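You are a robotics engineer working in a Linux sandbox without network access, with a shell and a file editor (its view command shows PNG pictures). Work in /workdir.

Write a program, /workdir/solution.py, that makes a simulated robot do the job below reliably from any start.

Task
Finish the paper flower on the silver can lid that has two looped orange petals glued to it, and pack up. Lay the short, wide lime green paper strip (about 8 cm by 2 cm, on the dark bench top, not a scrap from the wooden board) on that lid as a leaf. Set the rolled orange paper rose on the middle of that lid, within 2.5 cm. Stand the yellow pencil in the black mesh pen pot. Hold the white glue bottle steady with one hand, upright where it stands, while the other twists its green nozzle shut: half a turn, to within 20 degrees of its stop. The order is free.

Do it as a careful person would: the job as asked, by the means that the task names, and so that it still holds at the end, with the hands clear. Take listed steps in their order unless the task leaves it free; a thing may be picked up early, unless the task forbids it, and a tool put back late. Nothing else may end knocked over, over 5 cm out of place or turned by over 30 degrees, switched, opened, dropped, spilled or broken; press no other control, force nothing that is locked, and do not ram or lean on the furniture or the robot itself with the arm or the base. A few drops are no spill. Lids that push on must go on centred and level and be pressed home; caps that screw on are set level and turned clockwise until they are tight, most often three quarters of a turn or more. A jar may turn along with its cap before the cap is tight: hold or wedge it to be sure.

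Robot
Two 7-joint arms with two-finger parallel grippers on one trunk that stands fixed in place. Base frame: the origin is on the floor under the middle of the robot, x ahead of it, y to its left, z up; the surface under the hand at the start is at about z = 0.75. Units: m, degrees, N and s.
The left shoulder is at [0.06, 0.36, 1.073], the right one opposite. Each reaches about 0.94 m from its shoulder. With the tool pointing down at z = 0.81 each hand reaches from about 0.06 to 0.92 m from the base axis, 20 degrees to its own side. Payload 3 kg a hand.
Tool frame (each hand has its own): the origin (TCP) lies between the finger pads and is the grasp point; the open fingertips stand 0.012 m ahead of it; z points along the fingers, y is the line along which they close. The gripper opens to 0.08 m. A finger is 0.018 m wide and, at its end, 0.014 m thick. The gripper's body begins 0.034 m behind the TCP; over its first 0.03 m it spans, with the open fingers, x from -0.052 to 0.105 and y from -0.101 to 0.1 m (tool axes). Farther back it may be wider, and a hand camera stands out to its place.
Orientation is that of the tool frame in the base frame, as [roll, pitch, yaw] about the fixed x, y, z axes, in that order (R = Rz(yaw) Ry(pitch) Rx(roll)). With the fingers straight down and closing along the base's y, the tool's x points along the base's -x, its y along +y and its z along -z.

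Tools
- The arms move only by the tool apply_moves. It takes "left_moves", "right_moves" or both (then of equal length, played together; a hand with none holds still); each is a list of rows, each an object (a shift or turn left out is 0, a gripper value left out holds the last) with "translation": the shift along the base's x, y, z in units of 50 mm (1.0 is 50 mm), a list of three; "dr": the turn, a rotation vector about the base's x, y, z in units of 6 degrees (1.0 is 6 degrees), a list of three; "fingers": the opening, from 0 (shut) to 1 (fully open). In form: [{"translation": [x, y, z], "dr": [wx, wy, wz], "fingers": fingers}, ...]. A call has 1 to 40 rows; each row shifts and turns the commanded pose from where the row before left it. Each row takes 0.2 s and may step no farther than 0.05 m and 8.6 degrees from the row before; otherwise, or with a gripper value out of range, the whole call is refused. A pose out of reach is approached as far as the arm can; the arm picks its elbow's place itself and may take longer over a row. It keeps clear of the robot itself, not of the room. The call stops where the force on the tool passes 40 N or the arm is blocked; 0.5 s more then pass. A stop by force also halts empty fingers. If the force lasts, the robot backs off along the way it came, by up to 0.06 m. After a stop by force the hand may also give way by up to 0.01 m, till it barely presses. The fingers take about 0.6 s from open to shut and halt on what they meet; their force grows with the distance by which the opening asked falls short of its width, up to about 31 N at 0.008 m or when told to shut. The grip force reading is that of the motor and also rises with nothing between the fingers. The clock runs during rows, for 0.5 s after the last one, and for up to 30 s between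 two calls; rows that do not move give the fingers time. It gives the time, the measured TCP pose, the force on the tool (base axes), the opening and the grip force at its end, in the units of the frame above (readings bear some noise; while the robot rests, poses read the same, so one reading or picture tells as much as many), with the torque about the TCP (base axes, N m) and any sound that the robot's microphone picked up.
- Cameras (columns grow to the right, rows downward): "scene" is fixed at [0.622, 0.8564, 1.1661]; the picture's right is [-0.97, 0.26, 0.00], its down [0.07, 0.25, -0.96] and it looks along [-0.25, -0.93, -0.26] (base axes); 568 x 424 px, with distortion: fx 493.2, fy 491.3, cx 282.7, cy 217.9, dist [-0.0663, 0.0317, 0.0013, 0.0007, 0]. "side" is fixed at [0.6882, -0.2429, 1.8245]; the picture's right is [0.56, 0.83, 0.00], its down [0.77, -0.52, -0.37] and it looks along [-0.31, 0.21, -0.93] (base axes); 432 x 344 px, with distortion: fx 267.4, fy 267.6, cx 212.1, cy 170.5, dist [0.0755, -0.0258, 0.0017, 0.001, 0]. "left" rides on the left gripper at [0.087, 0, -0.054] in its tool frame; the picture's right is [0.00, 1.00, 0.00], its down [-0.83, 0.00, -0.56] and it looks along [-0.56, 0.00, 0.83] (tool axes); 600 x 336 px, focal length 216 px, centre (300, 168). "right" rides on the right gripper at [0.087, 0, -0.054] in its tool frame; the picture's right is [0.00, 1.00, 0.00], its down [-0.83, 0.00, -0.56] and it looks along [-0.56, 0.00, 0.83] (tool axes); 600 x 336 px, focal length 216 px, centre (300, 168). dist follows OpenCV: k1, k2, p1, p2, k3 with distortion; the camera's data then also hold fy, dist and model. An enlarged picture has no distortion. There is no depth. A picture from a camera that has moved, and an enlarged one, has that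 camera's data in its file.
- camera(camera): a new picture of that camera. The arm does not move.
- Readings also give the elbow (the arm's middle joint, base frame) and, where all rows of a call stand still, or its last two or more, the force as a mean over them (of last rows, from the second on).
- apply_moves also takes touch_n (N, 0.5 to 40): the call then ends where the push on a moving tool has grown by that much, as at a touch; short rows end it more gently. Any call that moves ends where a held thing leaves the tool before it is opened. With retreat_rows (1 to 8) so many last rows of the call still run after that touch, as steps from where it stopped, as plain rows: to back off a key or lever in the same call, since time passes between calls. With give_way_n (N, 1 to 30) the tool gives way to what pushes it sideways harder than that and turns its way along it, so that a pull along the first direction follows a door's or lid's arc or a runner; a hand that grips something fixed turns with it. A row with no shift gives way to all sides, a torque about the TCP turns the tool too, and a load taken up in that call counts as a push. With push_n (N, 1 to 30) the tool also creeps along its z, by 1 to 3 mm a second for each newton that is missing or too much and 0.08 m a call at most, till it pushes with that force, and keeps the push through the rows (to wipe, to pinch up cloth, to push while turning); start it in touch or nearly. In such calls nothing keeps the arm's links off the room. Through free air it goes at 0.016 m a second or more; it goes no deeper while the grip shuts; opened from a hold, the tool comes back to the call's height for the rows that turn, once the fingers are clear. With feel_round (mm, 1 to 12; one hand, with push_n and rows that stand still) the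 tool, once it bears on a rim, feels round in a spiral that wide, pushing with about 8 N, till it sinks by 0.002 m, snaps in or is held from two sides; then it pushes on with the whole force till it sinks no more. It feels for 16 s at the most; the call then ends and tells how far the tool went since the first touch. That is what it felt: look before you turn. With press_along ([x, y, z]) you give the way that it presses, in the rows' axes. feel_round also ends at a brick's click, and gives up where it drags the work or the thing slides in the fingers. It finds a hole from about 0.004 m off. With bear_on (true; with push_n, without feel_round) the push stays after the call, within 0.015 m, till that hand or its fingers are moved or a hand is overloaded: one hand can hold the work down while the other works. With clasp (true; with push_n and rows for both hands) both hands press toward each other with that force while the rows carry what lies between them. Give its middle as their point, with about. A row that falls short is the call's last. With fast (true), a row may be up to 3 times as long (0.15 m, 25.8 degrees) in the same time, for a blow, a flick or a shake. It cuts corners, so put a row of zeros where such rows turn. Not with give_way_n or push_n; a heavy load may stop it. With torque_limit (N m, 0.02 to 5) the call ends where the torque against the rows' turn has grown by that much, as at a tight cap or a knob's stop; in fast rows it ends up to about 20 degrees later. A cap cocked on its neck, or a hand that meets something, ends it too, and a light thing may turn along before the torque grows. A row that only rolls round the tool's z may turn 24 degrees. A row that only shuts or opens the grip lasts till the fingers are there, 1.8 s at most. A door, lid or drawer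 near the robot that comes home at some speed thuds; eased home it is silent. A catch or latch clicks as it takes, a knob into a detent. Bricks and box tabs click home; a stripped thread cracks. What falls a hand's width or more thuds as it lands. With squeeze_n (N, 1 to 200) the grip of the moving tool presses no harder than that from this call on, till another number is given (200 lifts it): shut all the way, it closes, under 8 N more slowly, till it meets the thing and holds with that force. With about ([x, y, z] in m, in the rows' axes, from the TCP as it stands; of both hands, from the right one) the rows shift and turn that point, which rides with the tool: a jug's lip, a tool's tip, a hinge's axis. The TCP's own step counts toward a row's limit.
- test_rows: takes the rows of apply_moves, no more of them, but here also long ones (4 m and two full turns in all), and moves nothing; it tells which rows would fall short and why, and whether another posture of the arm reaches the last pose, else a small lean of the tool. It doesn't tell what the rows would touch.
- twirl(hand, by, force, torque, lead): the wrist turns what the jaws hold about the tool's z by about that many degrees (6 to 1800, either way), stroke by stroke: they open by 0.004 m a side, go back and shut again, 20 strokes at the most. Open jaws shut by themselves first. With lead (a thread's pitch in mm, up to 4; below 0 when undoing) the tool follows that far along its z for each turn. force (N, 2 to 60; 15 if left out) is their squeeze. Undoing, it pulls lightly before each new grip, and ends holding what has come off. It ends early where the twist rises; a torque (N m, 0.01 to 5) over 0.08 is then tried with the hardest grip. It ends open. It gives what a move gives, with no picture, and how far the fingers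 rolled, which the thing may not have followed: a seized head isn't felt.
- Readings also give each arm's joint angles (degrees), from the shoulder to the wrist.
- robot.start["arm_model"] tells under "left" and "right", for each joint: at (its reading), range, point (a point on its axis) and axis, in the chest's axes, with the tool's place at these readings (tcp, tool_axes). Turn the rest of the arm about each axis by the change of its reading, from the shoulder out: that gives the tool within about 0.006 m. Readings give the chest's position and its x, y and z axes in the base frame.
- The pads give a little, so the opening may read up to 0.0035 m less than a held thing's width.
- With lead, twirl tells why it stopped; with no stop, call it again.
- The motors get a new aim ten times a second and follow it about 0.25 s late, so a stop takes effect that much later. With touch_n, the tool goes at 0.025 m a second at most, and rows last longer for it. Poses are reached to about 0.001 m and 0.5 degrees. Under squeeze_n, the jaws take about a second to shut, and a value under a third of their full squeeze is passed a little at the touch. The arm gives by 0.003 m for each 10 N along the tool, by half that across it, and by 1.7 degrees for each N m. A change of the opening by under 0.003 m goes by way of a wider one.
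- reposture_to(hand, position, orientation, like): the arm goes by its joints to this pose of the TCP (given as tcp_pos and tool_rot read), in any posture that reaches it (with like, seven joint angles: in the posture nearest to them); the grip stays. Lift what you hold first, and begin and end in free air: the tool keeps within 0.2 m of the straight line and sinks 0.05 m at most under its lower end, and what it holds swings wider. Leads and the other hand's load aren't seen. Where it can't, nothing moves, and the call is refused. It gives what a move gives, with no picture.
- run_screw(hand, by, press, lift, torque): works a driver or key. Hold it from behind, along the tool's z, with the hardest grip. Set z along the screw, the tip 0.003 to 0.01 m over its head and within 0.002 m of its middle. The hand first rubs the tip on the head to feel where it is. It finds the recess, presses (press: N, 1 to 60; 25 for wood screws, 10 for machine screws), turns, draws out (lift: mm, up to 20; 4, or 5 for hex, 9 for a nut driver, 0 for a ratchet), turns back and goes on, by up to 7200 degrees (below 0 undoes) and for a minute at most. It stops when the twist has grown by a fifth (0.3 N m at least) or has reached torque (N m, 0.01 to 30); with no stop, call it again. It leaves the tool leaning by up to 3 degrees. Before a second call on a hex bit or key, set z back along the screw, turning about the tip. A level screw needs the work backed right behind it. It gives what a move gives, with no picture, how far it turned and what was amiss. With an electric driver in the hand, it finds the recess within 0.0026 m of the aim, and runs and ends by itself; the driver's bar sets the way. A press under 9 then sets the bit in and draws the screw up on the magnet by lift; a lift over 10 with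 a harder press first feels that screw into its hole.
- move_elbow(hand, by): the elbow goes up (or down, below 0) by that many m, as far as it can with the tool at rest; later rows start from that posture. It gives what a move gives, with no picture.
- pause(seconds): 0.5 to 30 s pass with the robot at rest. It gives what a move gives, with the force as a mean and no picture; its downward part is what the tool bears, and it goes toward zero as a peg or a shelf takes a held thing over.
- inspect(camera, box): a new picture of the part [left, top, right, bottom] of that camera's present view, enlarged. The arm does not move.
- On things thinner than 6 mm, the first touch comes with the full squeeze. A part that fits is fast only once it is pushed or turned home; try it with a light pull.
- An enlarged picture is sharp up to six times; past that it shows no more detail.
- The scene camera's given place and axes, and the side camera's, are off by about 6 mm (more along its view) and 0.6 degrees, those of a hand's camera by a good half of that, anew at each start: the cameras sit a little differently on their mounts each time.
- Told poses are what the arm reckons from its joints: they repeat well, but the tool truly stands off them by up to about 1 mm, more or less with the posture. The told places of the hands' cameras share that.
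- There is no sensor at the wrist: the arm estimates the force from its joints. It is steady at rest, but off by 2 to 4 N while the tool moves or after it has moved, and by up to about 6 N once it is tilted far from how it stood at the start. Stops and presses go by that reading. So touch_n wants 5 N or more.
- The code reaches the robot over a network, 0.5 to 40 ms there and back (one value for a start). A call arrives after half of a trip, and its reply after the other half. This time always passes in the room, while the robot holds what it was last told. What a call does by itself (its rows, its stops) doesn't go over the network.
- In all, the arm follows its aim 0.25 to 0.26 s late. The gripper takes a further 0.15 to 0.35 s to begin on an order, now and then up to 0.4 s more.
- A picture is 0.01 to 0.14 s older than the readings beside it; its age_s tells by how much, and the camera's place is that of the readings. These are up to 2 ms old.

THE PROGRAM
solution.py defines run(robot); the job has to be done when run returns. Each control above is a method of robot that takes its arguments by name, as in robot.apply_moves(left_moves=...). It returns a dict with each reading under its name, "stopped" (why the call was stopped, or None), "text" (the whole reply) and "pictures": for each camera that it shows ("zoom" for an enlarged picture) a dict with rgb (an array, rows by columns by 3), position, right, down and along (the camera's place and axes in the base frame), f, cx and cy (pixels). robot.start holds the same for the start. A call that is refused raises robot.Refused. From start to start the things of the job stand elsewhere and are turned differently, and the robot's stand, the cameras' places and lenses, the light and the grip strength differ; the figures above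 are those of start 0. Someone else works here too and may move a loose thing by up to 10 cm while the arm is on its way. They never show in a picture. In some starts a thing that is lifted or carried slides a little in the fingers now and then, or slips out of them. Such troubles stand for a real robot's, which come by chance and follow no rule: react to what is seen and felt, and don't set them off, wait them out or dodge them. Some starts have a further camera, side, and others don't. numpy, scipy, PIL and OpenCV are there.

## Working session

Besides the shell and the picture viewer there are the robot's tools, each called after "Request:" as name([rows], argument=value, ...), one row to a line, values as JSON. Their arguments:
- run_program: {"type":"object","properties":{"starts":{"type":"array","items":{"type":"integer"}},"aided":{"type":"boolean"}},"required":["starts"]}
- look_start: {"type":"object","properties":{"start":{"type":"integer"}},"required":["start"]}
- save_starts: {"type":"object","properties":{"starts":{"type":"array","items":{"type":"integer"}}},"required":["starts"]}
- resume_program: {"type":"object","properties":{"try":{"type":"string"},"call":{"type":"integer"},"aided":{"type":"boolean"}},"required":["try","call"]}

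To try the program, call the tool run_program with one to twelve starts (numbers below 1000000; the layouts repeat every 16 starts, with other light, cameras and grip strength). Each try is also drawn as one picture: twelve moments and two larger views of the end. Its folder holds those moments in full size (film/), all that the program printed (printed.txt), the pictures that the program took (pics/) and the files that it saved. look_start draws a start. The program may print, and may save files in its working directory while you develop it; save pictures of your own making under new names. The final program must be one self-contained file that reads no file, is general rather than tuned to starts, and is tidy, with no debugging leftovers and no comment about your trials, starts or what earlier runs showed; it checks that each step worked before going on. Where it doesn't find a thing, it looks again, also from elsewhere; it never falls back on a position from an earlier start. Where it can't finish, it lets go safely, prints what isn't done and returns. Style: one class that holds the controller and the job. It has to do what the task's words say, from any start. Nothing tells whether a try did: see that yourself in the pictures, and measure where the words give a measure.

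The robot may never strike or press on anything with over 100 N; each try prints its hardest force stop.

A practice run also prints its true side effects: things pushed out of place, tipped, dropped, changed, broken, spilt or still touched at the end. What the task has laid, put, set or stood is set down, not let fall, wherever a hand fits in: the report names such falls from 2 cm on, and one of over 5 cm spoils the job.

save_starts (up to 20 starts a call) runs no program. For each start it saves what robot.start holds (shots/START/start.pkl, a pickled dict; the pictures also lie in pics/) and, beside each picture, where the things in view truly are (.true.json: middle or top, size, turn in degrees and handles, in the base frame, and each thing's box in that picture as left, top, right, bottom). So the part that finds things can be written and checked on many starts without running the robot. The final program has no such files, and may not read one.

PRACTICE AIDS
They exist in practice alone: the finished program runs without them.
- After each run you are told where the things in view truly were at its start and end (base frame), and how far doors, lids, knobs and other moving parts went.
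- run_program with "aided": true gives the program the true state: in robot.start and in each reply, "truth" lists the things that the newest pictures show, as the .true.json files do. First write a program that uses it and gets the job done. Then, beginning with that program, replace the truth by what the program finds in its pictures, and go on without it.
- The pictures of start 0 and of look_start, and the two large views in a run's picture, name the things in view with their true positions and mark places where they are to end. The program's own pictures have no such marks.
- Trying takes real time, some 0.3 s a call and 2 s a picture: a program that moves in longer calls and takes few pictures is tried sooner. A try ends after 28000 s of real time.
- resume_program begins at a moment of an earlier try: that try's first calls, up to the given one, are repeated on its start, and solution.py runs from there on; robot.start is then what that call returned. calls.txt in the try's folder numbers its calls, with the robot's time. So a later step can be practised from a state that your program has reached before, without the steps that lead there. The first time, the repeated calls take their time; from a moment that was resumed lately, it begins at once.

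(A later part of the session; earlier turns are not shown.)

Request:
run_program(starts=[1208,1209,1210,1211,1212,1213,1214,1215])

```text
start 1208: the program ran to its end; ended at 214 s after 138 calls; force stops 0; side effects: none; picture: runs/038_start1208/film.png
truly, at the start (base frame, m): paper strip middle [0.43, -0.15, 0.75], its own corners [[0.389, -0.139, 0.75], [0.388, -0.158, 0.75], [0.471, -0.161, 0.75], [0.472, -0.142, 0.75]], 100% lying open; can lid with two petals middle [0.71, -0.069, 0.791], turned -90.0 degrees; paper rose middle [0.693, 0.087, 0.801], turned 75.0 degrees; pencil middle [0.336, 0.06, 0.753], turned 138.0 degrees; pen pot middle [0.428, 0.304, 0.799], turned 82.0 degrees; glue bottle middle [0.582, 0.056, 0.808], turned 43.0 degrees; glue nozzle middle [0.582, 0.056, 0.879], turned to 180.0 degrees (shut 0.0, open 180.0); glue gun switch middle [0.62, 0.495, 0.907], slid to 0.0 (shut 0.0, open 0.012); hot glue stick middle [0.581, 0.488, 0.884], slid to 0.0 (shut 0.0, open 0.044); tassel stand middle [0.722, 0.217, 0.838], turned -90.0 degrees; glue bottle collar middle [0.582, 0.056, 0.861], turned 43.0 degrees; glue gun middle [0.671, 0.504, 0.838], turned 10.0 degrees; paper scrap middle [0.674, 0.25, 0.79], its own corners [[0.664, 0.257, 0.79], [0.669, 0.244, 0.79], [0.679, 0.236, 0.79], [0.683, 0.262, 0.79]], 100% lying open; glue gun trigger middle [0.666, 0.503, 0.849], slid to -0.0 (shut 0.0, open 0.01); paper scrap middle [0.692, 0.225, 0.79], its own corners [[0.684, 0.261, 0.79], [0.673, 0.191, 0.79], [0.698, 0.183, 0.79], [0.714, 0.267, 0.79]], 100% lying open; paper scrap middle [0.768, 0.256, 0.79], its own corners [[0.762, 0.276, 0.79], [0.76, 0.241, 0.79], [0.773, 0.23, 0.79], [0.777, 0.278,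 0.79]], 100% lying open
truly, at the end (base frame, m): paper strip middle [0.692, -0.078, 0.793], its own corners [[0.666, -0.104, 0.791], [0.683, -0.114, 0.791], [0.719, -0.049, 0.792], [0.702, -0.04, 0.792]], 100% lying open; can lid with two petals middle [0.71, -0.069, 0.791], turned -90.0 degrees; paper rose middle [0.712, -0.068, 0.803], turned 64.0 degrees; pencil middle [0.421, 0.318, 0.824], turned -67.0 degrees; pen pot middle [0.428, 0.304, 0.799], turned 82.0 degrees; glue bottle middle [0.582, 0.056, 0.808], turned 31.0 degrees; glue nozzle middle [0.582, 0.056, 0.879], turned to 0.0 degrees (shut 0.0, open 180.0); hot glue stick middle [0.581, 0.488, 0.884], slid to 0.0 (shut 0.0, open 0.044); glue gun switch middle [0.62, 0.495, 0.907], slid to 0.0 (shut 0.0, open 0.012); water bowl middle [0.34, 0.66, 0.778], turned -90.0 degrees
truly, parts that move: glue nozzle turns from 0 (shut) to 180 (open) degrees: 180 at the start, -0 to 180 on the way, 0 at the end; glue gun switch slides from 0 (shut) to 12 (open) mm: 0 at the start, 0 to 0 on the way, 0 at the end; hot glue stick slides from 0 (shut) to 44 (open) mm: 0 at the start, 0 to 0 on the way, 0 at the end; glue gun trigger slides from 0 (shut) to 10 (open) mm: -0 at the start, -0 to -0 on the way, -0 at the end
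All done.

start 1209: the program ran to its end; ended at 216 s after 138 calls; force stops 0; side effects: none; picture: runs/038_start1209/film.png
truly, at the start (base frame, m): paper strip middle [0.48, -0.2, 0.75], its own corners [[0.439, -0.189, 0.75], [0.438, -0.208, 0.75], [0.521, -0.211, 0.75], [0.522, -0.192, 0.75]], 100% lying open; can lid with two petals middle [0.76, -0.119, 0.791], turned -90.0 degrees; paper rose middle [0.745, 0.02, 0.801], turned 82.0 degrees; pencil middle [0.362, -0.076, 0.753], turned -18.0 degrees; pen pot middle [0.334, 0.079, 0.799], turned -10.0 degrees; glue bottle middle [0.557, -0.141, 0.808], turned -146.0 degrees; glue nozzle middle [0.557, -0.141, 0.879], turned to 180.0 degrees (shut 0.0, open 180.0); glue bottle collar middle [0.557, -0.141, 0.861], turned -146.0 degrees; glue gun switch middle [0.67, 0.445, 0.907], slid to 0.0 (shut 0.0, open 0.012); hot glue stick middle [0.631, 0.438, 0.884], slid to 0.0 (shut 0.0, open 0.044); tassel stand middle [0.772, 0.167, 0.838], turned -90.0 degrees; paper scrap middle [0.724, 0.2, 0.79], its own corners [[0.714, 0.207, 0.79], [0.719, 0.194, 0.79], [0.729, 0.186, 0.79], [0.733, 0.212, 0.79]], 100% lying open; paper scrap middle [0.742, 0.175, 0.79], its own corners [[0.734, 0.211, 0.79], [0.723, 0.141, 0.79], [0.748, 0.133, 0.79], [0.764, 0.217, 0.79]], 100% lying open
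truly, at the end (base frame, m): paper strip middle [0.744, -0.117, 0.792], its own corners [[0.727, -0.085, 0.792], [0.713, -0.098, 0.792], [0.764, -0.152, 0.792], [0.778, -0.138, 0.792]], 100% lying open; can lid with two petals middle [0.759, -0.119, 0.791], turned -90.0 degrees; paper rose middle [0.762, -0.119, 0.803], turned 71.0 degrees; pencil middle [0.321, 0.087, 0.823], turned 136.0 degrees; pen pot middle [0.334, 0.079, 0.799], turned -10.0 degrees; glue bottle middle [0.557, -0.141, 0.808], turned -136.0 degrees; glue nozzle middle [0.557, -0.141, 0.879], turned to 0.0 degrees (shut 0.0, open 180.0); water bowl middle [0.39, 0.61, 0.778], turned -90.0 degrees
truly, parts that move: glue nozzle turns from 0 (shut) to 180 (open) degrees: 180 at the start, 0 to 180 on the way, 0 at the end; glue gun switch slides from 0 (shut) to 12 (open) mm: 0 at the start, 0 to 0 on the way, 0 at the end; hot glue stick slides from 0 (shut) to 44 (open) mm: 0 at the start, 0 to 0 on the way, 0 at the end; glue gun trigger slides from 0 (shut) to 10 (open) mm: -0 at the start, -0 to -0 on the way, -0 at the end
All done.

start 1210: the program ran to its end; ended at 236 s after 152 calls; force stops 0; side effects: none; picture: runs/038_start1210/film.png
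truly, at the start (base frame, m): paper strip middle [0.43, -0.2, 0.75], its own corners [[0.389, -0.189, 0.75], [0.388, -0.208, 0.75], [0.471, -0.211, 0.75], [0.472, -0.192, 0.75]], 100% lying open; can lid with two petals middle [0.71, -0.119, 0.791], turned -90.0 degrees; paper rose middle [0.665, -0.022, 0.801], turned -175.0 degrees; pencil middle [0.462, 0.033, 0.753], turned 124.0 degrees; pen pot middle [0.275, 0.046, 0.799], turned -10.0 degrees; glue bottle middle [0.49, -0.171, 0.808], turned 56.0 degrees; glue nozzle middle [0.49, -0.171, 0.879], turned to 180.0 degrees (shut 0.0, open 180.0); glue gun switch middle [0.62, 0.445, 0.907], slid to 0.0 (shut 0.0, open 0.012); tassel stand middle [0.722, 0.167, 0.838], turned -90.0 degrees; hot glue stick middle [0.581, 0.438, 0.884], slid to 0.0 (shut 0.0, open 0.044); glue bottle collar middle [0.49, -0.171, 0.861], turned 56.0 degrees; paper scrap middle [0.674, 0.2, 0.79], its own corners [[0.664, 0.207, 0.79], [0.669, 0.194, 0.79], [0.679, 0.186, 0.79], [0.683, 0.212, 0.79]], 100% lying open; paper scrap middle [0.692, 0.175, 0.79], its own corners [[0.684, 0.211, 0.79], [0.673, 0.141, 0.79], [0.698, 0.133, 0.79], [0.714, 0.217, 0.79]], 100% lying open; glue gun middle [0.671, 0.454, 0.838], turned 10.0 degrees; paper scrap middle [0.768, 0.206, 0.79], its own corners [[0.762, 0.226, 0.79], [0.76, 0.191, 0.79], [0.773, 0.18, 0.79], [0.777, 0.228, 0.79]], 100% lying open
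truly, at the end (base frame, m): paper strip middle [0.697, -0.127, 0.801], its own corners [[0.722, -0.101, 0.792], [0.705, -0.091, 0.792], [0.677, -0.146, 0.821], [0.692, -0.158, 0.816]], 85% lying open; can lid with two petals middle [0.71, -0.119, 0.791], turned -90.0 degrees; paper rose middle [0.712, -0.116, 0.804], turned 173.0 degrees; pencil middle [0.263, 0.056, 0.825], turned -35.0 degrees; pen pot middle [0.275, 0.046, 0.799], turned -10.0 degrees; glue bottle middle [0.492, -0.163, 0.808], turned 65.0 degrees; glue nozzle middle [0.492, -0.163, 0.879], turned to 0.0 degrees (shut 0.0, open 180.0); water bowl middle [0.34, 0.61, 0.778], turned -90.0 degrees; hot glue stick middle [0.581, 0.438, 0.884], slid to 0.0 (shut 0.0, open 0.044)
truly, parts that move: glue nozzle turns from 0 (shut) to 180 (open) degrees: 180 at the start, -0 to 180 on the way, 0 at the end; glue gun switch slides from 0 (shut) to 12 (open) mm: 0 at the start, 0 to 0 on the way, 0 at the end; hot glue stick slides from 0 (shut) to 44 (open) mm: 0 at the start, 0 to 0 on the way, 0 at the end; glue gun trigger slides from 0 (shut) to 10 (open) mm: -0 at the start, -0 to -0 on the way, -0 at the end
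All done.

start 1211: the program ran to its end; ended at 205 s after 138 calls; force stops 0; side effects: none; picture: runs/038_start1211/film.png
truly, at the start (base frame, m): paper strip middle [0.48, -0.2, 0.75], its own corners [[0.439, -0.189, 0.75], [0.438, -0.208, 0.75], [0.521, -0.211, 0.75], [0.522, -0.192, 0.75]], 100% lying open; can lid with two petals middle [0.76, -0.119, 0.791], turned -90.0 degrees; paper rose middle [0.694, 0.043, 0.801], turned -65.0 degrees; pencil middle [0.46, -0.025, 0.753], turned -95.0 degrees; pen pot middle [0.409, 0.241, 0.799], turned 177.0 degrees; glue bottle middle [0.549, -0.117, 0.808], turned -109.0 degrees; glue nozzle middle [0.549, -0.117, 0.879], turned to 180.0 degrees (shut 0.0, open 180.0); glue gun switch middle [0.67, 0.445, 0.907], slid to 0.0 (shut 0.0, open 0.012); hot glue stick middle [0.631, 0.438, 0.884], slid to 0.0 (shut 0.0, open 0.044); tassel stand middle [0.772, 0.167, 0.838], turned -90.0 degrees; paper scrap middle [0.724, 0.2, 0.79], its own corners [[0.714, 0.207, 0.79], [0.719, 0.194, 0.79], [0.729, 0.186, 0.79], [0.733, 0.212, 0.79]], 100% lying open; glue gun middle [0.721, 0.454, 0.838], turned 10.0 degrees; paper scrap middle [0.742, 0.175, 0.79], its own corners [[0.734, 0.211, 0.79], [0.723, 0.141, 0.79], [0.748, 0.133, 0.79], [0.764, 0.217, 0.79]], 100% lying open; glue gun trigger middle [0.716, 0.453, 0.849], slid to -0.0 (shut 0.0, open 0.01); glue bottle collar middle [0.549, -0.117, 0.861], turned -109.0 degrees; paper scrap middle [0.818, 0.206, 0.79], its own corners [[0.812, 0.226, 0.79], [0.81, 0.191, 0.79], [0.823, 0.18, 0.79], [0.827, 0.228, 0.79]], 100% lying open
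truly, at the end (base frame, m): paper strip middle [0.747, -0.14, 0.792], its own corners [[0.761, -0.103, 0.792], [0.742, -0.101, 0.792], [0.733, -0.174, 0.791], [0.752, -0.176, 0.791]], 100% lying open; can lid with two petals middle [0.76, -0.119, 0.791], turned -90.0 degrees; paper rose middle [0.763, -0.118, 0.803], turned -78.0 degrees; pencil middle [0.395, 0.249, 0.825], turned -37.0 degrees; pen pot middle [0.409, 0.241, 0.799], turned 177.0 degrees; glue bottle middle [0.549, -0.117, 0.808], turned -109.0 degrees; glue nozzle middle [0.549, -0.117, 0.879], turned to 0.0 degrees (shut 0.0, open 180.0); water bowl middle [0.39, 0.61, 0.778], turned -90.0 degrees
truly, parts that move: glue nozzle turns from 0 (shut) to 180 (open) degrees: 180 at the start, -0 to 180 on the way, 0 at the end; glue gun switch slides from 0 (shut) to 12 (open) mm: 0 at the start, 0 to 0 on the way, 0 at the end; hot glue stick slides from 0 (shut) to 44 (open) mm: 0 at the start, 0 to 0 on the way, 0 at the end; glue gun trigger slides from 0 (shut) to 10 (open) mm: -0 at the start, -0 to -0 on the way, -0 at the end
All done.

start 1212: the program ran to its end; ended at 218 s after 140 calls; force stops 0; side effects: none; picture: runs/038_start1212/film.png
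truly, at the start (base frame, m): paper strip middle [0.43, -0.2, 0.75], its own corners [[0.389, -0.189, 0.75], [0.388, -0.208, 0.75], [0.471, -0.211, 0.75], [0.472, -0.192, 0.75]], 100% lying open; can lid with two petals middle [0.71, -0.119, 0.791], turned -90.0 degrees; paper rose middle [0.641, 0.052, 0.801], turned -130.0 degrees; pencil middle [0.407, -0.114, 0.753], turned -34.0 degrees; pen pot middle [0.464, 0.27, 0.799], turned -93.0 degrees; glue bottle middle [0.349, 0.087, 0.808], turned 118.0 degrees; glue nozzle middle [0.349, 0.087, 0.879], turned to 180.0 degrees (shut 0.0, open 180.0); glue gun switch middle [0.62, 0.445, 0.907], slid to 0.0 (shut 0.0, open 0.012); hot glue stick middle [0.581, 0.438, 0.884], slid to 0.0 (shut 0.0, open 0.044); glue gun middle [0.671, 0.454, 0.838], turned 10.0 degrees; glue gun trigger middle [0.666, 0.453, 0.849], slid to -0.0 (shut 0.0, open 0.01); glue bottle collar middle [0.349, 0.087, 0.861], turned 118.0 degrees; tassel stand middle [0.722, 0.167, 0.838], turned -90.0 degrees; paper scrap middle [0.674, 0.2, 0.79], its own corners [[0.664, 0.207, 0.79], [0.669, 0.194, 0.79], [0.679, 0.186, 0.79], [0.683, 0.212, 0.79]], 100% lying open; paper sheet middle [0.62, -0.22, 0.751], its own corners [[0.59, -0.108, 0.75], [0.567, -0.329, 0.751], [0.654, -0.335, 0.751], [0.671, -0.108, 0.75]], 100% lying open; paper scrap middle [0.692, 0.175, 0.79], its own corners [[0.684, 0.211, 0.79], [0.673, 0.141, 0.79], [0.698, 0.133, 0.79], [0.714, 0.217, 0.79]], 100% lying open
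truly, at the end (base frame, m): paper strip middle [0.695, -0.124, 0.793], its own corners [[0.723, -0.095, 0.792], [0.706, -0.086, 0.792], [0.669, -0.149, 0.793], [0.686, -0.159, 0.792]], 100% lying open; can lid with two petals middle [0.71, -0.119, 0.791], turned -90.0 degrees; paper rose middle [0.711, -0.118, 0.803], turned -141.0 degrees; pencil middle [0.458, 0.282, 0.822], turned 117.0 degrees; pen pot middle [0.464, 0.27, 0.799], turned -93.0 degrees; glue bottle middle [0.349, 0.085, 0.808], turned 118.0 degrees; glue nozzle middle [0.349, 0.085, 0.879], turned to 0.0 degrees (shut 0.0, open 180.0); water bowl middle [0.34, 0.61, 0.778], turned -90.0 degrees; hot glue stick middle [0.581, 0.438, 0.884], slid to 0.0 (shut 0.0, open 0.044); glue gun switch middle [0.62, 0.445, 0.907], slid to 0.0 (shut 0.0, open 0.012)
truly, parts that move: glue nozzle turns from 0 (shut) to 180 (open) degrees: 180 at the start, -0 to 180 on the way, 0 at the end; glue gun switch slides from 0 (shut) to 12 (open) mm: 0 at the start, 0 to 0 on the way, 0 at the end; hot glue stick slides from 0 (shut) to 44 (open) mm: 0 at the start, 0 to 0 on the way, 0 at the end; glue gun trigger slides from 0 (shut) to 10 (open) mm: -0 at the start, -0 to -0 on the way, -0 at the end
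All done.

start 1213: the program ran to its end; ended at 227 s after 155 calls; force stops 0; side effects: none; picture: runs/038_start1213/film.png
truly, at the start (base frame, m): paper strip middle [0.43, -0.2, 0.75], its own corners [[0.389, -0.189, 0.75], [0.388, -0.208, 0.75], [0.471, -0.211, 0.75], [0.472, -0.192, 0.75]], 100% lying open; can lid with two petals middle [0.71, -0.119, 0.791], turned -90.0 degrees; paper rose middle [0.678, 0.07, 0.801], turned -50.0 degrees; pencil middle [0.394, -0.102, 0.753], turned -81.0 degrees; pen pot middle [0.422, 0.356, 0.799], turned 95.0 degrees; glue bottle middle [0.307, 0.121, 0.808], turned 88.0 degrees; glue nozzle middle [0.307, 0.121, 0.879], turned to 180.0 degrees (shut 0.0, open 180.0); glue gun switch middle [0.62, 0.445, 0.907], slid to 0.0 (shut 0.0, open 0.012); hot glue stick middle [0.581, 0.438, 0.884], slid to 0.0 (shut 0.0, open 0.044); paper sheet middle [0.62, -0.22, 0.751], its own corners [[0.59, -0.108, 0.75], [0.567, -0.329, 0.751], [0.654, -0.335, 0.751], [0.671, -0.108, 0.75]], 100% lying open; paper petal middle [0.744, -0.094, 0.801], its own corners [[0.725, -0.094, 0.792], [0.734, -0.111, 0.793], [0.762, -0.094, 0.804], [0.753, -0.078, 0.804]], 100% lying open; ruler middle [0.735, -0.204, 0.791], turned -121.0 degrees; paper petal middle [0.753, -0.116, 0.802], its own corners [[0.735, -0.11, 0.793], [0.738, -0.129, 0.792], [0.769, -0.123, 0.806], [0.766, -0.104, 0.806]], 99% lying open; paper sheet middle [0.633, -0.049, 0.75], its own corners [[0.616, -0.012, 0.75], [0.598, -0.089, 0.75], [0.652, -0.07, 0.75], [0.666, -0.024, 0.75]], 100% lying open; paper strip middle [0.757, -0.229, 0.792], its own corners [[0.715, -0.221, 0.792], [0.715, -0.241, 0.792], [0.798, -0.238, 0.793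], [0.798, -0.218, 0.792]], 100% lying open; glue gun middle [0.671, 0.454, 0.838], turned 10.0 degrees
truly, at the end (base frame, m): paper strip middle [0.693, -0.126, 0.792], its own corners [[0.72, -0.098, 0.792], [0.703, -0.089, 0.792], [0.667, -0.15, 0.792], [0.684, -0.16, 0.792]], 97% lying open; can lid with two petals middle [0.71, -0.119, 0.791], turned -90.0 degrees; paper rose middle [0.713, -0.117, 0.803], turned -61.0 degrees; pencil middle [0.407, 0.362, 0.825], turned -21.0 degrees; pen pot middle [0.422, 0.356, 0.799], turned 95.0 degrees; glue bottle middle [0.307, 0.121, 0.808], turned 88.0 degrees; glue nozzle middle [0.307, 0.121, 0.879], turned to 0.0 degrees (shut 0.0, open 180.0); water bowl middle [0.34, 0.61, 0.778], turned -90.0 degrees; hot glue stick middle [0.581, 0.438, 0.884], slid to 0.0 (shut 0.0, open 0.044); glue gun switch middle [0.62, 0.445, 0.907], slid to 0.0 (shut 0.0, open 0.012)
truly, parts that move: glue nozzle turns from 0 (shut) to 180 (open) degrees: 180 at the start, -0 to 180 on the way, 0 at the end; glue gun switch slides from 0 (shut) to 12 (open) mm: 0 at the start, 0 to 0 on the way, 0 at the end; hot glue stick slides from 0 (shut) to 44 (open) mm: 0 at the start, 0 to 0 on the way, 0 at the end; glue gun trigger slides from 0 (shut) to 10 (open) mm: -0 at the start, -0 to -0 on the way, -0 at the end
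Could not yet lay the strip on the lid: the pinch missed the strip
All done.

start 1214: the program ran to its end; ended at 207 s after 138 calls; force stops 0; side effects: none; picture: runs/038_start1214/film.png
truly, at the start (base frame, m): paper strip middle [0.48, -0.25, 0.75], its own corners [[0.439, -0.239, 0.75], [0.438, -0.259, 0.75], [0.521, -0.261, 0.75], [0.522, -0.242, 0.75]], 100% lying open; can lid with two petals middle [0.759, -0.169, 0.791], turned -90.0 degrees; paper rose middle [0.719, -0.031, 0.801], turned -35.0 degrees; pencil middle [0.399, -0.009, 0.753], turned -101.0 degrees; pen pot middle [0.313, 0.184, 0.799], turned 64.0 degrees; glue bottle middle [0.616, 0.039, 0.808], turned -78.0 degrees; glue nozzle middle [0.616, 0.039, 0.879], turned to 180.0 degrees (shut 0.0, open 180.0); hot glue stick middle [0.631, 0.388, 0.884], slid to 0.0 (shut 0.0, open 0.044); glue gun switch middle [0.671, 0.395, 0.907], slid to 0.0 (shut 0.0, open 0.012); glue bottle collar middle [0.616, 0.039, 0.861], turned -78.0 degrees; paper petal middle [0.803, -0.166, 0.802], its own corners [[0.785, -0.16, 0.793], [0.788, -0.179, 0.792], [0.819, -0.173, 0.806], [0.816, -0.154, 0.806]], 99% lying open; paper petal middle [0.794, -0.144, 0.801], its own corners [[0.775, -0.144, 0.792], [0.784, -0.161, 0.793], [0.812, -0.144, 0.804], [0.803, -0.128, 0.804]], 100% lying open; ruler middle [0.785, -0.254, 0.791], turned -121.0 degrees; glue gun middle [0.721, 0.403, 0.838], turned 10.0 degrees; paper strip middle [0.807, -0.28, 0.792], its own corners [[0.765, -0.271, 0.792], [0.765, -0.291, 0.792], [0.848, -0.288, 0.793], [0.848, -0.268, 0.792]], 100% lying open; glue gun trigger middle [0.716, 0.403, 0.849], slid to -0.0 (shut 0.0, open 0.01)
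truly, at the end (base frame, m): paper strip middle [0.748, -0.185, 0.793], its own corners [[0.762, -0.148, 0.792], [0.743, -0.146, 0.792], [0.735, -0.219, 0.791], [0.754, -0.221, 0.791]], 99% lying open; can lid with two petals middle [0.759, -0.169, 0.791], turned -90.0 degrees; paper rose middle [0.761, -0.168, 0.803], turned -18.0 degrees; pencil middle [0.304, 0.197, 0.825], turned -51.0 degrees; pen pot middle [0.313, 0.184, 0.799], turned 64.0 degrees; glue bottle middle [0.615, 0.039, 0.808], turned -78.0 degrees; glue nozzle middle [0.615, 0.039, 0.879], turned to 0.0 degrees (shut 0.0, open 180.0); water bowl middle [0.39, 0.56, 0.778], turned -90.0 degrees
truly, parts that move: glue nozzle turns from 0 (shut) to 180 (open) degrees: 180 at the start, -0 to 180 on the way, 0 at the end; hot glue stick slides from 0 (shut) to 44 (open) mm: 0 at the start, 0 to 0 on the way, 0 at the end; glue gun switch slides from 0 (shut) to 12 (open) mm: 0 at the start, 0 to 0 on the way, 0 at the end; glue gun trigger slides from 0 (shut) to 10 (open) mm: -0 at the start, -0 to -0 on the way, -0 at the end
All done.

start 1215: the program ran to its end; ended at 222 s after 146 calls; force stops 0; side effects: none; picture: runs/038_start1215/film.png
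truly, at the start (base frame, m): paper strip middle [0.43, -0.2, 0.75], its own corners [[0.389, -0.189, 0.75], [0.388, -0.208, 0.75], [0.471, -0.211, 0.75], [0.472, -0.192, 0.75]], 100% lying open; can lid with two petals middle [0.71, -0.119, 0.791], turned -90.0 degrees; paper rose middle [0.697, 0.071, 0.801], turned -166.0 degrees; pencil middle [0.259, -0.052, 0.753], turned 139.0 degrees; pen pot middle [0.392, -0.069, 0.799], turned 90.0 degrees; glue bottle middle [0.45, 0.021, 0.808], turned 122.0 degrees; glue nozzle middle [0.45, 0.021, 0.879], turned to 180.0 degrees (shut 0.0, open 180.0); glue bottle collar middle [0.45, 0.021, 0.861], turned 122.0 degrees; tassel stand middle [0.722, 0.167, 0.838], turned -90.0 degrees; paper scrap middle [0.674, 0.2, 0.79], its own corners [[0.664, 0.207, 0.79], [0.669, 0.194, 0.79], [0.679, 0.186, 0.79], [0.683, 0.212, 0.79]], 100% lying open; glue gun switch middle [0.62, 0.445, 0.907], slid to 0.0 (shut 0.0, open 0.012); hot glue stick middle [0.581, 0.438, 0.884], slid to 0.0 (shut 0.0, open 0.044); paper scrap middle [0.692, 0.175, 0.79], its own corners [[0.684, 0.211, 0.79], [0.673, 0.141, 0.79], [0.698, 0.133, 0.79], [0.714, 0.217, 0.79]], 100% lying open; paper scrap middle [0.768, 0.206, 0.79], its own corners [[0.762, 0.226, 0.79], [0.76, 0.191, 0.79], [0.773, 0.18, 0.79], [0.777, 0.228, 0.79]], 100% lying open; paper basket middle [0.822, 0.148, 0.832], turned -110.0 degrees; glue gun middle [0.671, 0.454, 0.838], turned 10.0 degrees
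truly, at the end (base frame, m): paper strip middle [0.699, -0.135, 0.793], its own corners [[0.712, -0.097, 0.792], [0.692, -0.095, 0.792], [0.685, -0.168, 0.791], [0.705, -0.17, 0.791]], 99% lying open; can lid with two petals middle [0.71, -0.119, 0.791], turned -90.0 degrees; paper rose middle [0.711, -0.119, 0.803], turned -178.0 degrees; pencil middle [0.378, -0.068, 0.823], turned -176.0 degrees; pen pot middle [0.392, -0.069, 0.799], turned 90.0 degrees; glue bottle middle [0.449, 0.022, 0.808], turned 122.0 degrees; glue nozzle middle [0.449, 0.022, 0.879], turned to 0.0 degrees (shut 0.0, open 180.0); water bowl middle [0.34, 0.61, 0.778], turned -90.0 degrees; hot glue stick middle [0.581, 0.438, 0.884], slid to 0.0 (shut 0.0, open 0.044)
truly, parts that move: glue nozzle turns from 0 (shut) to 180 (open) degrees: 180 at the start, -0 to 180 on the way, 0 at the end; glue gun switch slides from 0 (shut) to 12 (open) mm: 0 at the start, 0 to 0 on the way, 0 at the end; hot glue stick slides from 0 (shut) to 44 (open) mm: 0 at the start, 0 to 0 on the way, 0 at the end; glue gun trigger slides from 0 (shut) to 10 (open) mm: -0 at the start, -0 to -0 on the way, -0 at the end
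Could not yet set the rose on the lid: the rose has moved
All done.
```

View /workdir/runs/038_start1210/film.png

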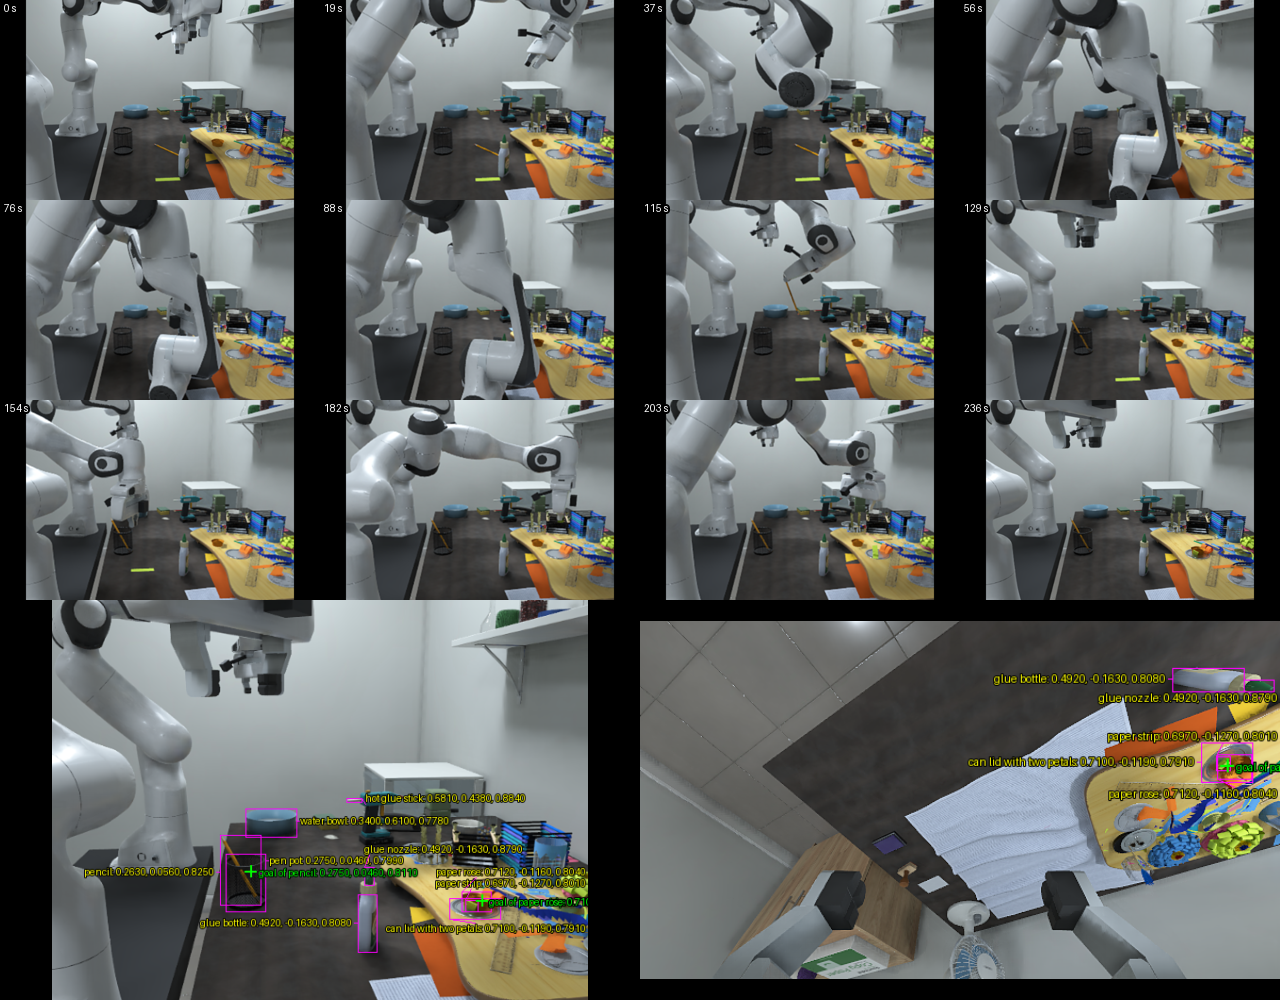

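```bash
cd /workdir && cat runs/038_start1210/calls.txt | cut -c1-200 | tail -75; ls runs/038_start1210/pics runs/038_start1210/film
```

```text
78 123.4 s apply_moves
79 124.9 s apply_moves
80 126.6 s apply_moves
81 128.9 s reposture_to
82 131.0 s reposture_to
83 131.1 s test_rows
84 132.9 s apply_moves
85 132.9 s camera
86 134.2 s apply_moves
87 134.2 s camera
88 135.6 s apply_moves
89 135.6 s camera
90 138.0 s apply_moves
91 140.1 s reposture_to
92 142.7 s reposture_to
93 142.8 s test_rows
94 145.1 s apply_moves
95 146.4 s apply_moves
96 148.6 s apply_moves
97 152.9 s apply_moves
98 154.4 s apply_moves
99 156.1 s apply_moves
100 158.5 s reposture_to
101 158.6 s test_rows
102 159.9 s apply_moves
103 159.9 s camera
104 162.8 s apply_moves
105 166.2 s reposture_to
106 166.2 s test_rows
107 167.8 s apply_moves
108 167.8 s camera
109 169.2 s apply_moves
110 169.2 s camera
111 170.4 s apply_moves
112 172.6 s apply_moves
113 173.5 s apply_moves
114 175.3 s apply_moves
115 178.2 s apply_moves
116 182.3 s apply_moves
117 182.3 s camera
118 185.5 s apply_moves
119 186.4 s apply_moves
120 188.8 s apply_moves
121 189.5 s apply_moves
122 191.2 s apply_moves
123 192.5 s apply_moves
124 193.6 s apply_moves
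125 193.7 s camera
126 197.2 s apply_moves
127 201.2 s reposture_to
128 201.2 s test_rows
129 202.8 s apply_moves
130 202.8 s camera
131 204.3 s apply_moves
132 204.3 s camera
133 205.6 s apply_moves
134 209.3 s apply_moves
135 212.3 s apply_moves
136 213.8 s apply_moves
137 215.4 s apply_moves
138 215.4 s camera
139 216.8 s apply_moves
140 218.0 s apply_moves
141 219.7 s apply_moves
142 220.9 s apply_moves
143 222.4 s apply_moves
144 223.7 s apply_moves
145 223.7 s camera
146 225.7 s apply_moves
147 229.2 s reposture_to
148 229.2 s test_rows
149 230.6 s apply_moves
150 230.6 s camera
151 232.1 s apply_moves
152 235.6 s reposture_to
runs/038_start1210/film:
00_0s.png
01_19s.png
02_37s.png
03_56s.png
04_76s.png
05_88s.png
06_115s.png
07_129s.png
08_154s.png
09_182s.png
10_203s.png
11_236s.png

runs/038_start1210/pics:
000_left.json
000_left.png
000_right.json
000_right.png
000_scene.json
000_scene.png
000_side.json
000_side.png
005_left.json
005_left.png
008_left.json
008_left.png
010_left.json
010_left.png
016_right.json
016_right.png
019_right.json
019_right.png
021_right.json
021_right.png
026_right.json
026_right.png
027_zoom.json
027_zoom.png
038_left.json
038_left.png
039_zoom.json
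039_zoom.png
043_left.json
043_left.png
044_zoom.json
044_zoom.png
053_left.json
053_left.png
054_zoom.json
054_zoom.png
063_left.json
063_left.png
064_zoom.json
064_zoom.png
070_left.json
070_left.png
071_zoom.json
071_zoom.png
080_right.json
080_right.png
082_right.json
082_right.png
090_right.json
090_right.png
103_left.json
103_left.png
105_left.json
105_left.png
107_left.json
107_left.png
124_right.json
124_right.png
130_right.json
130_right.png
132_right.json
132_right.png
141_right.json
141_right.png
150_right.json
150_right.png
156_right.json
156_right.png
158_right.json
158_right.png
165_right.json
165_right.png
172_right.json
172_right.png
178_right.json
178_right.png
```

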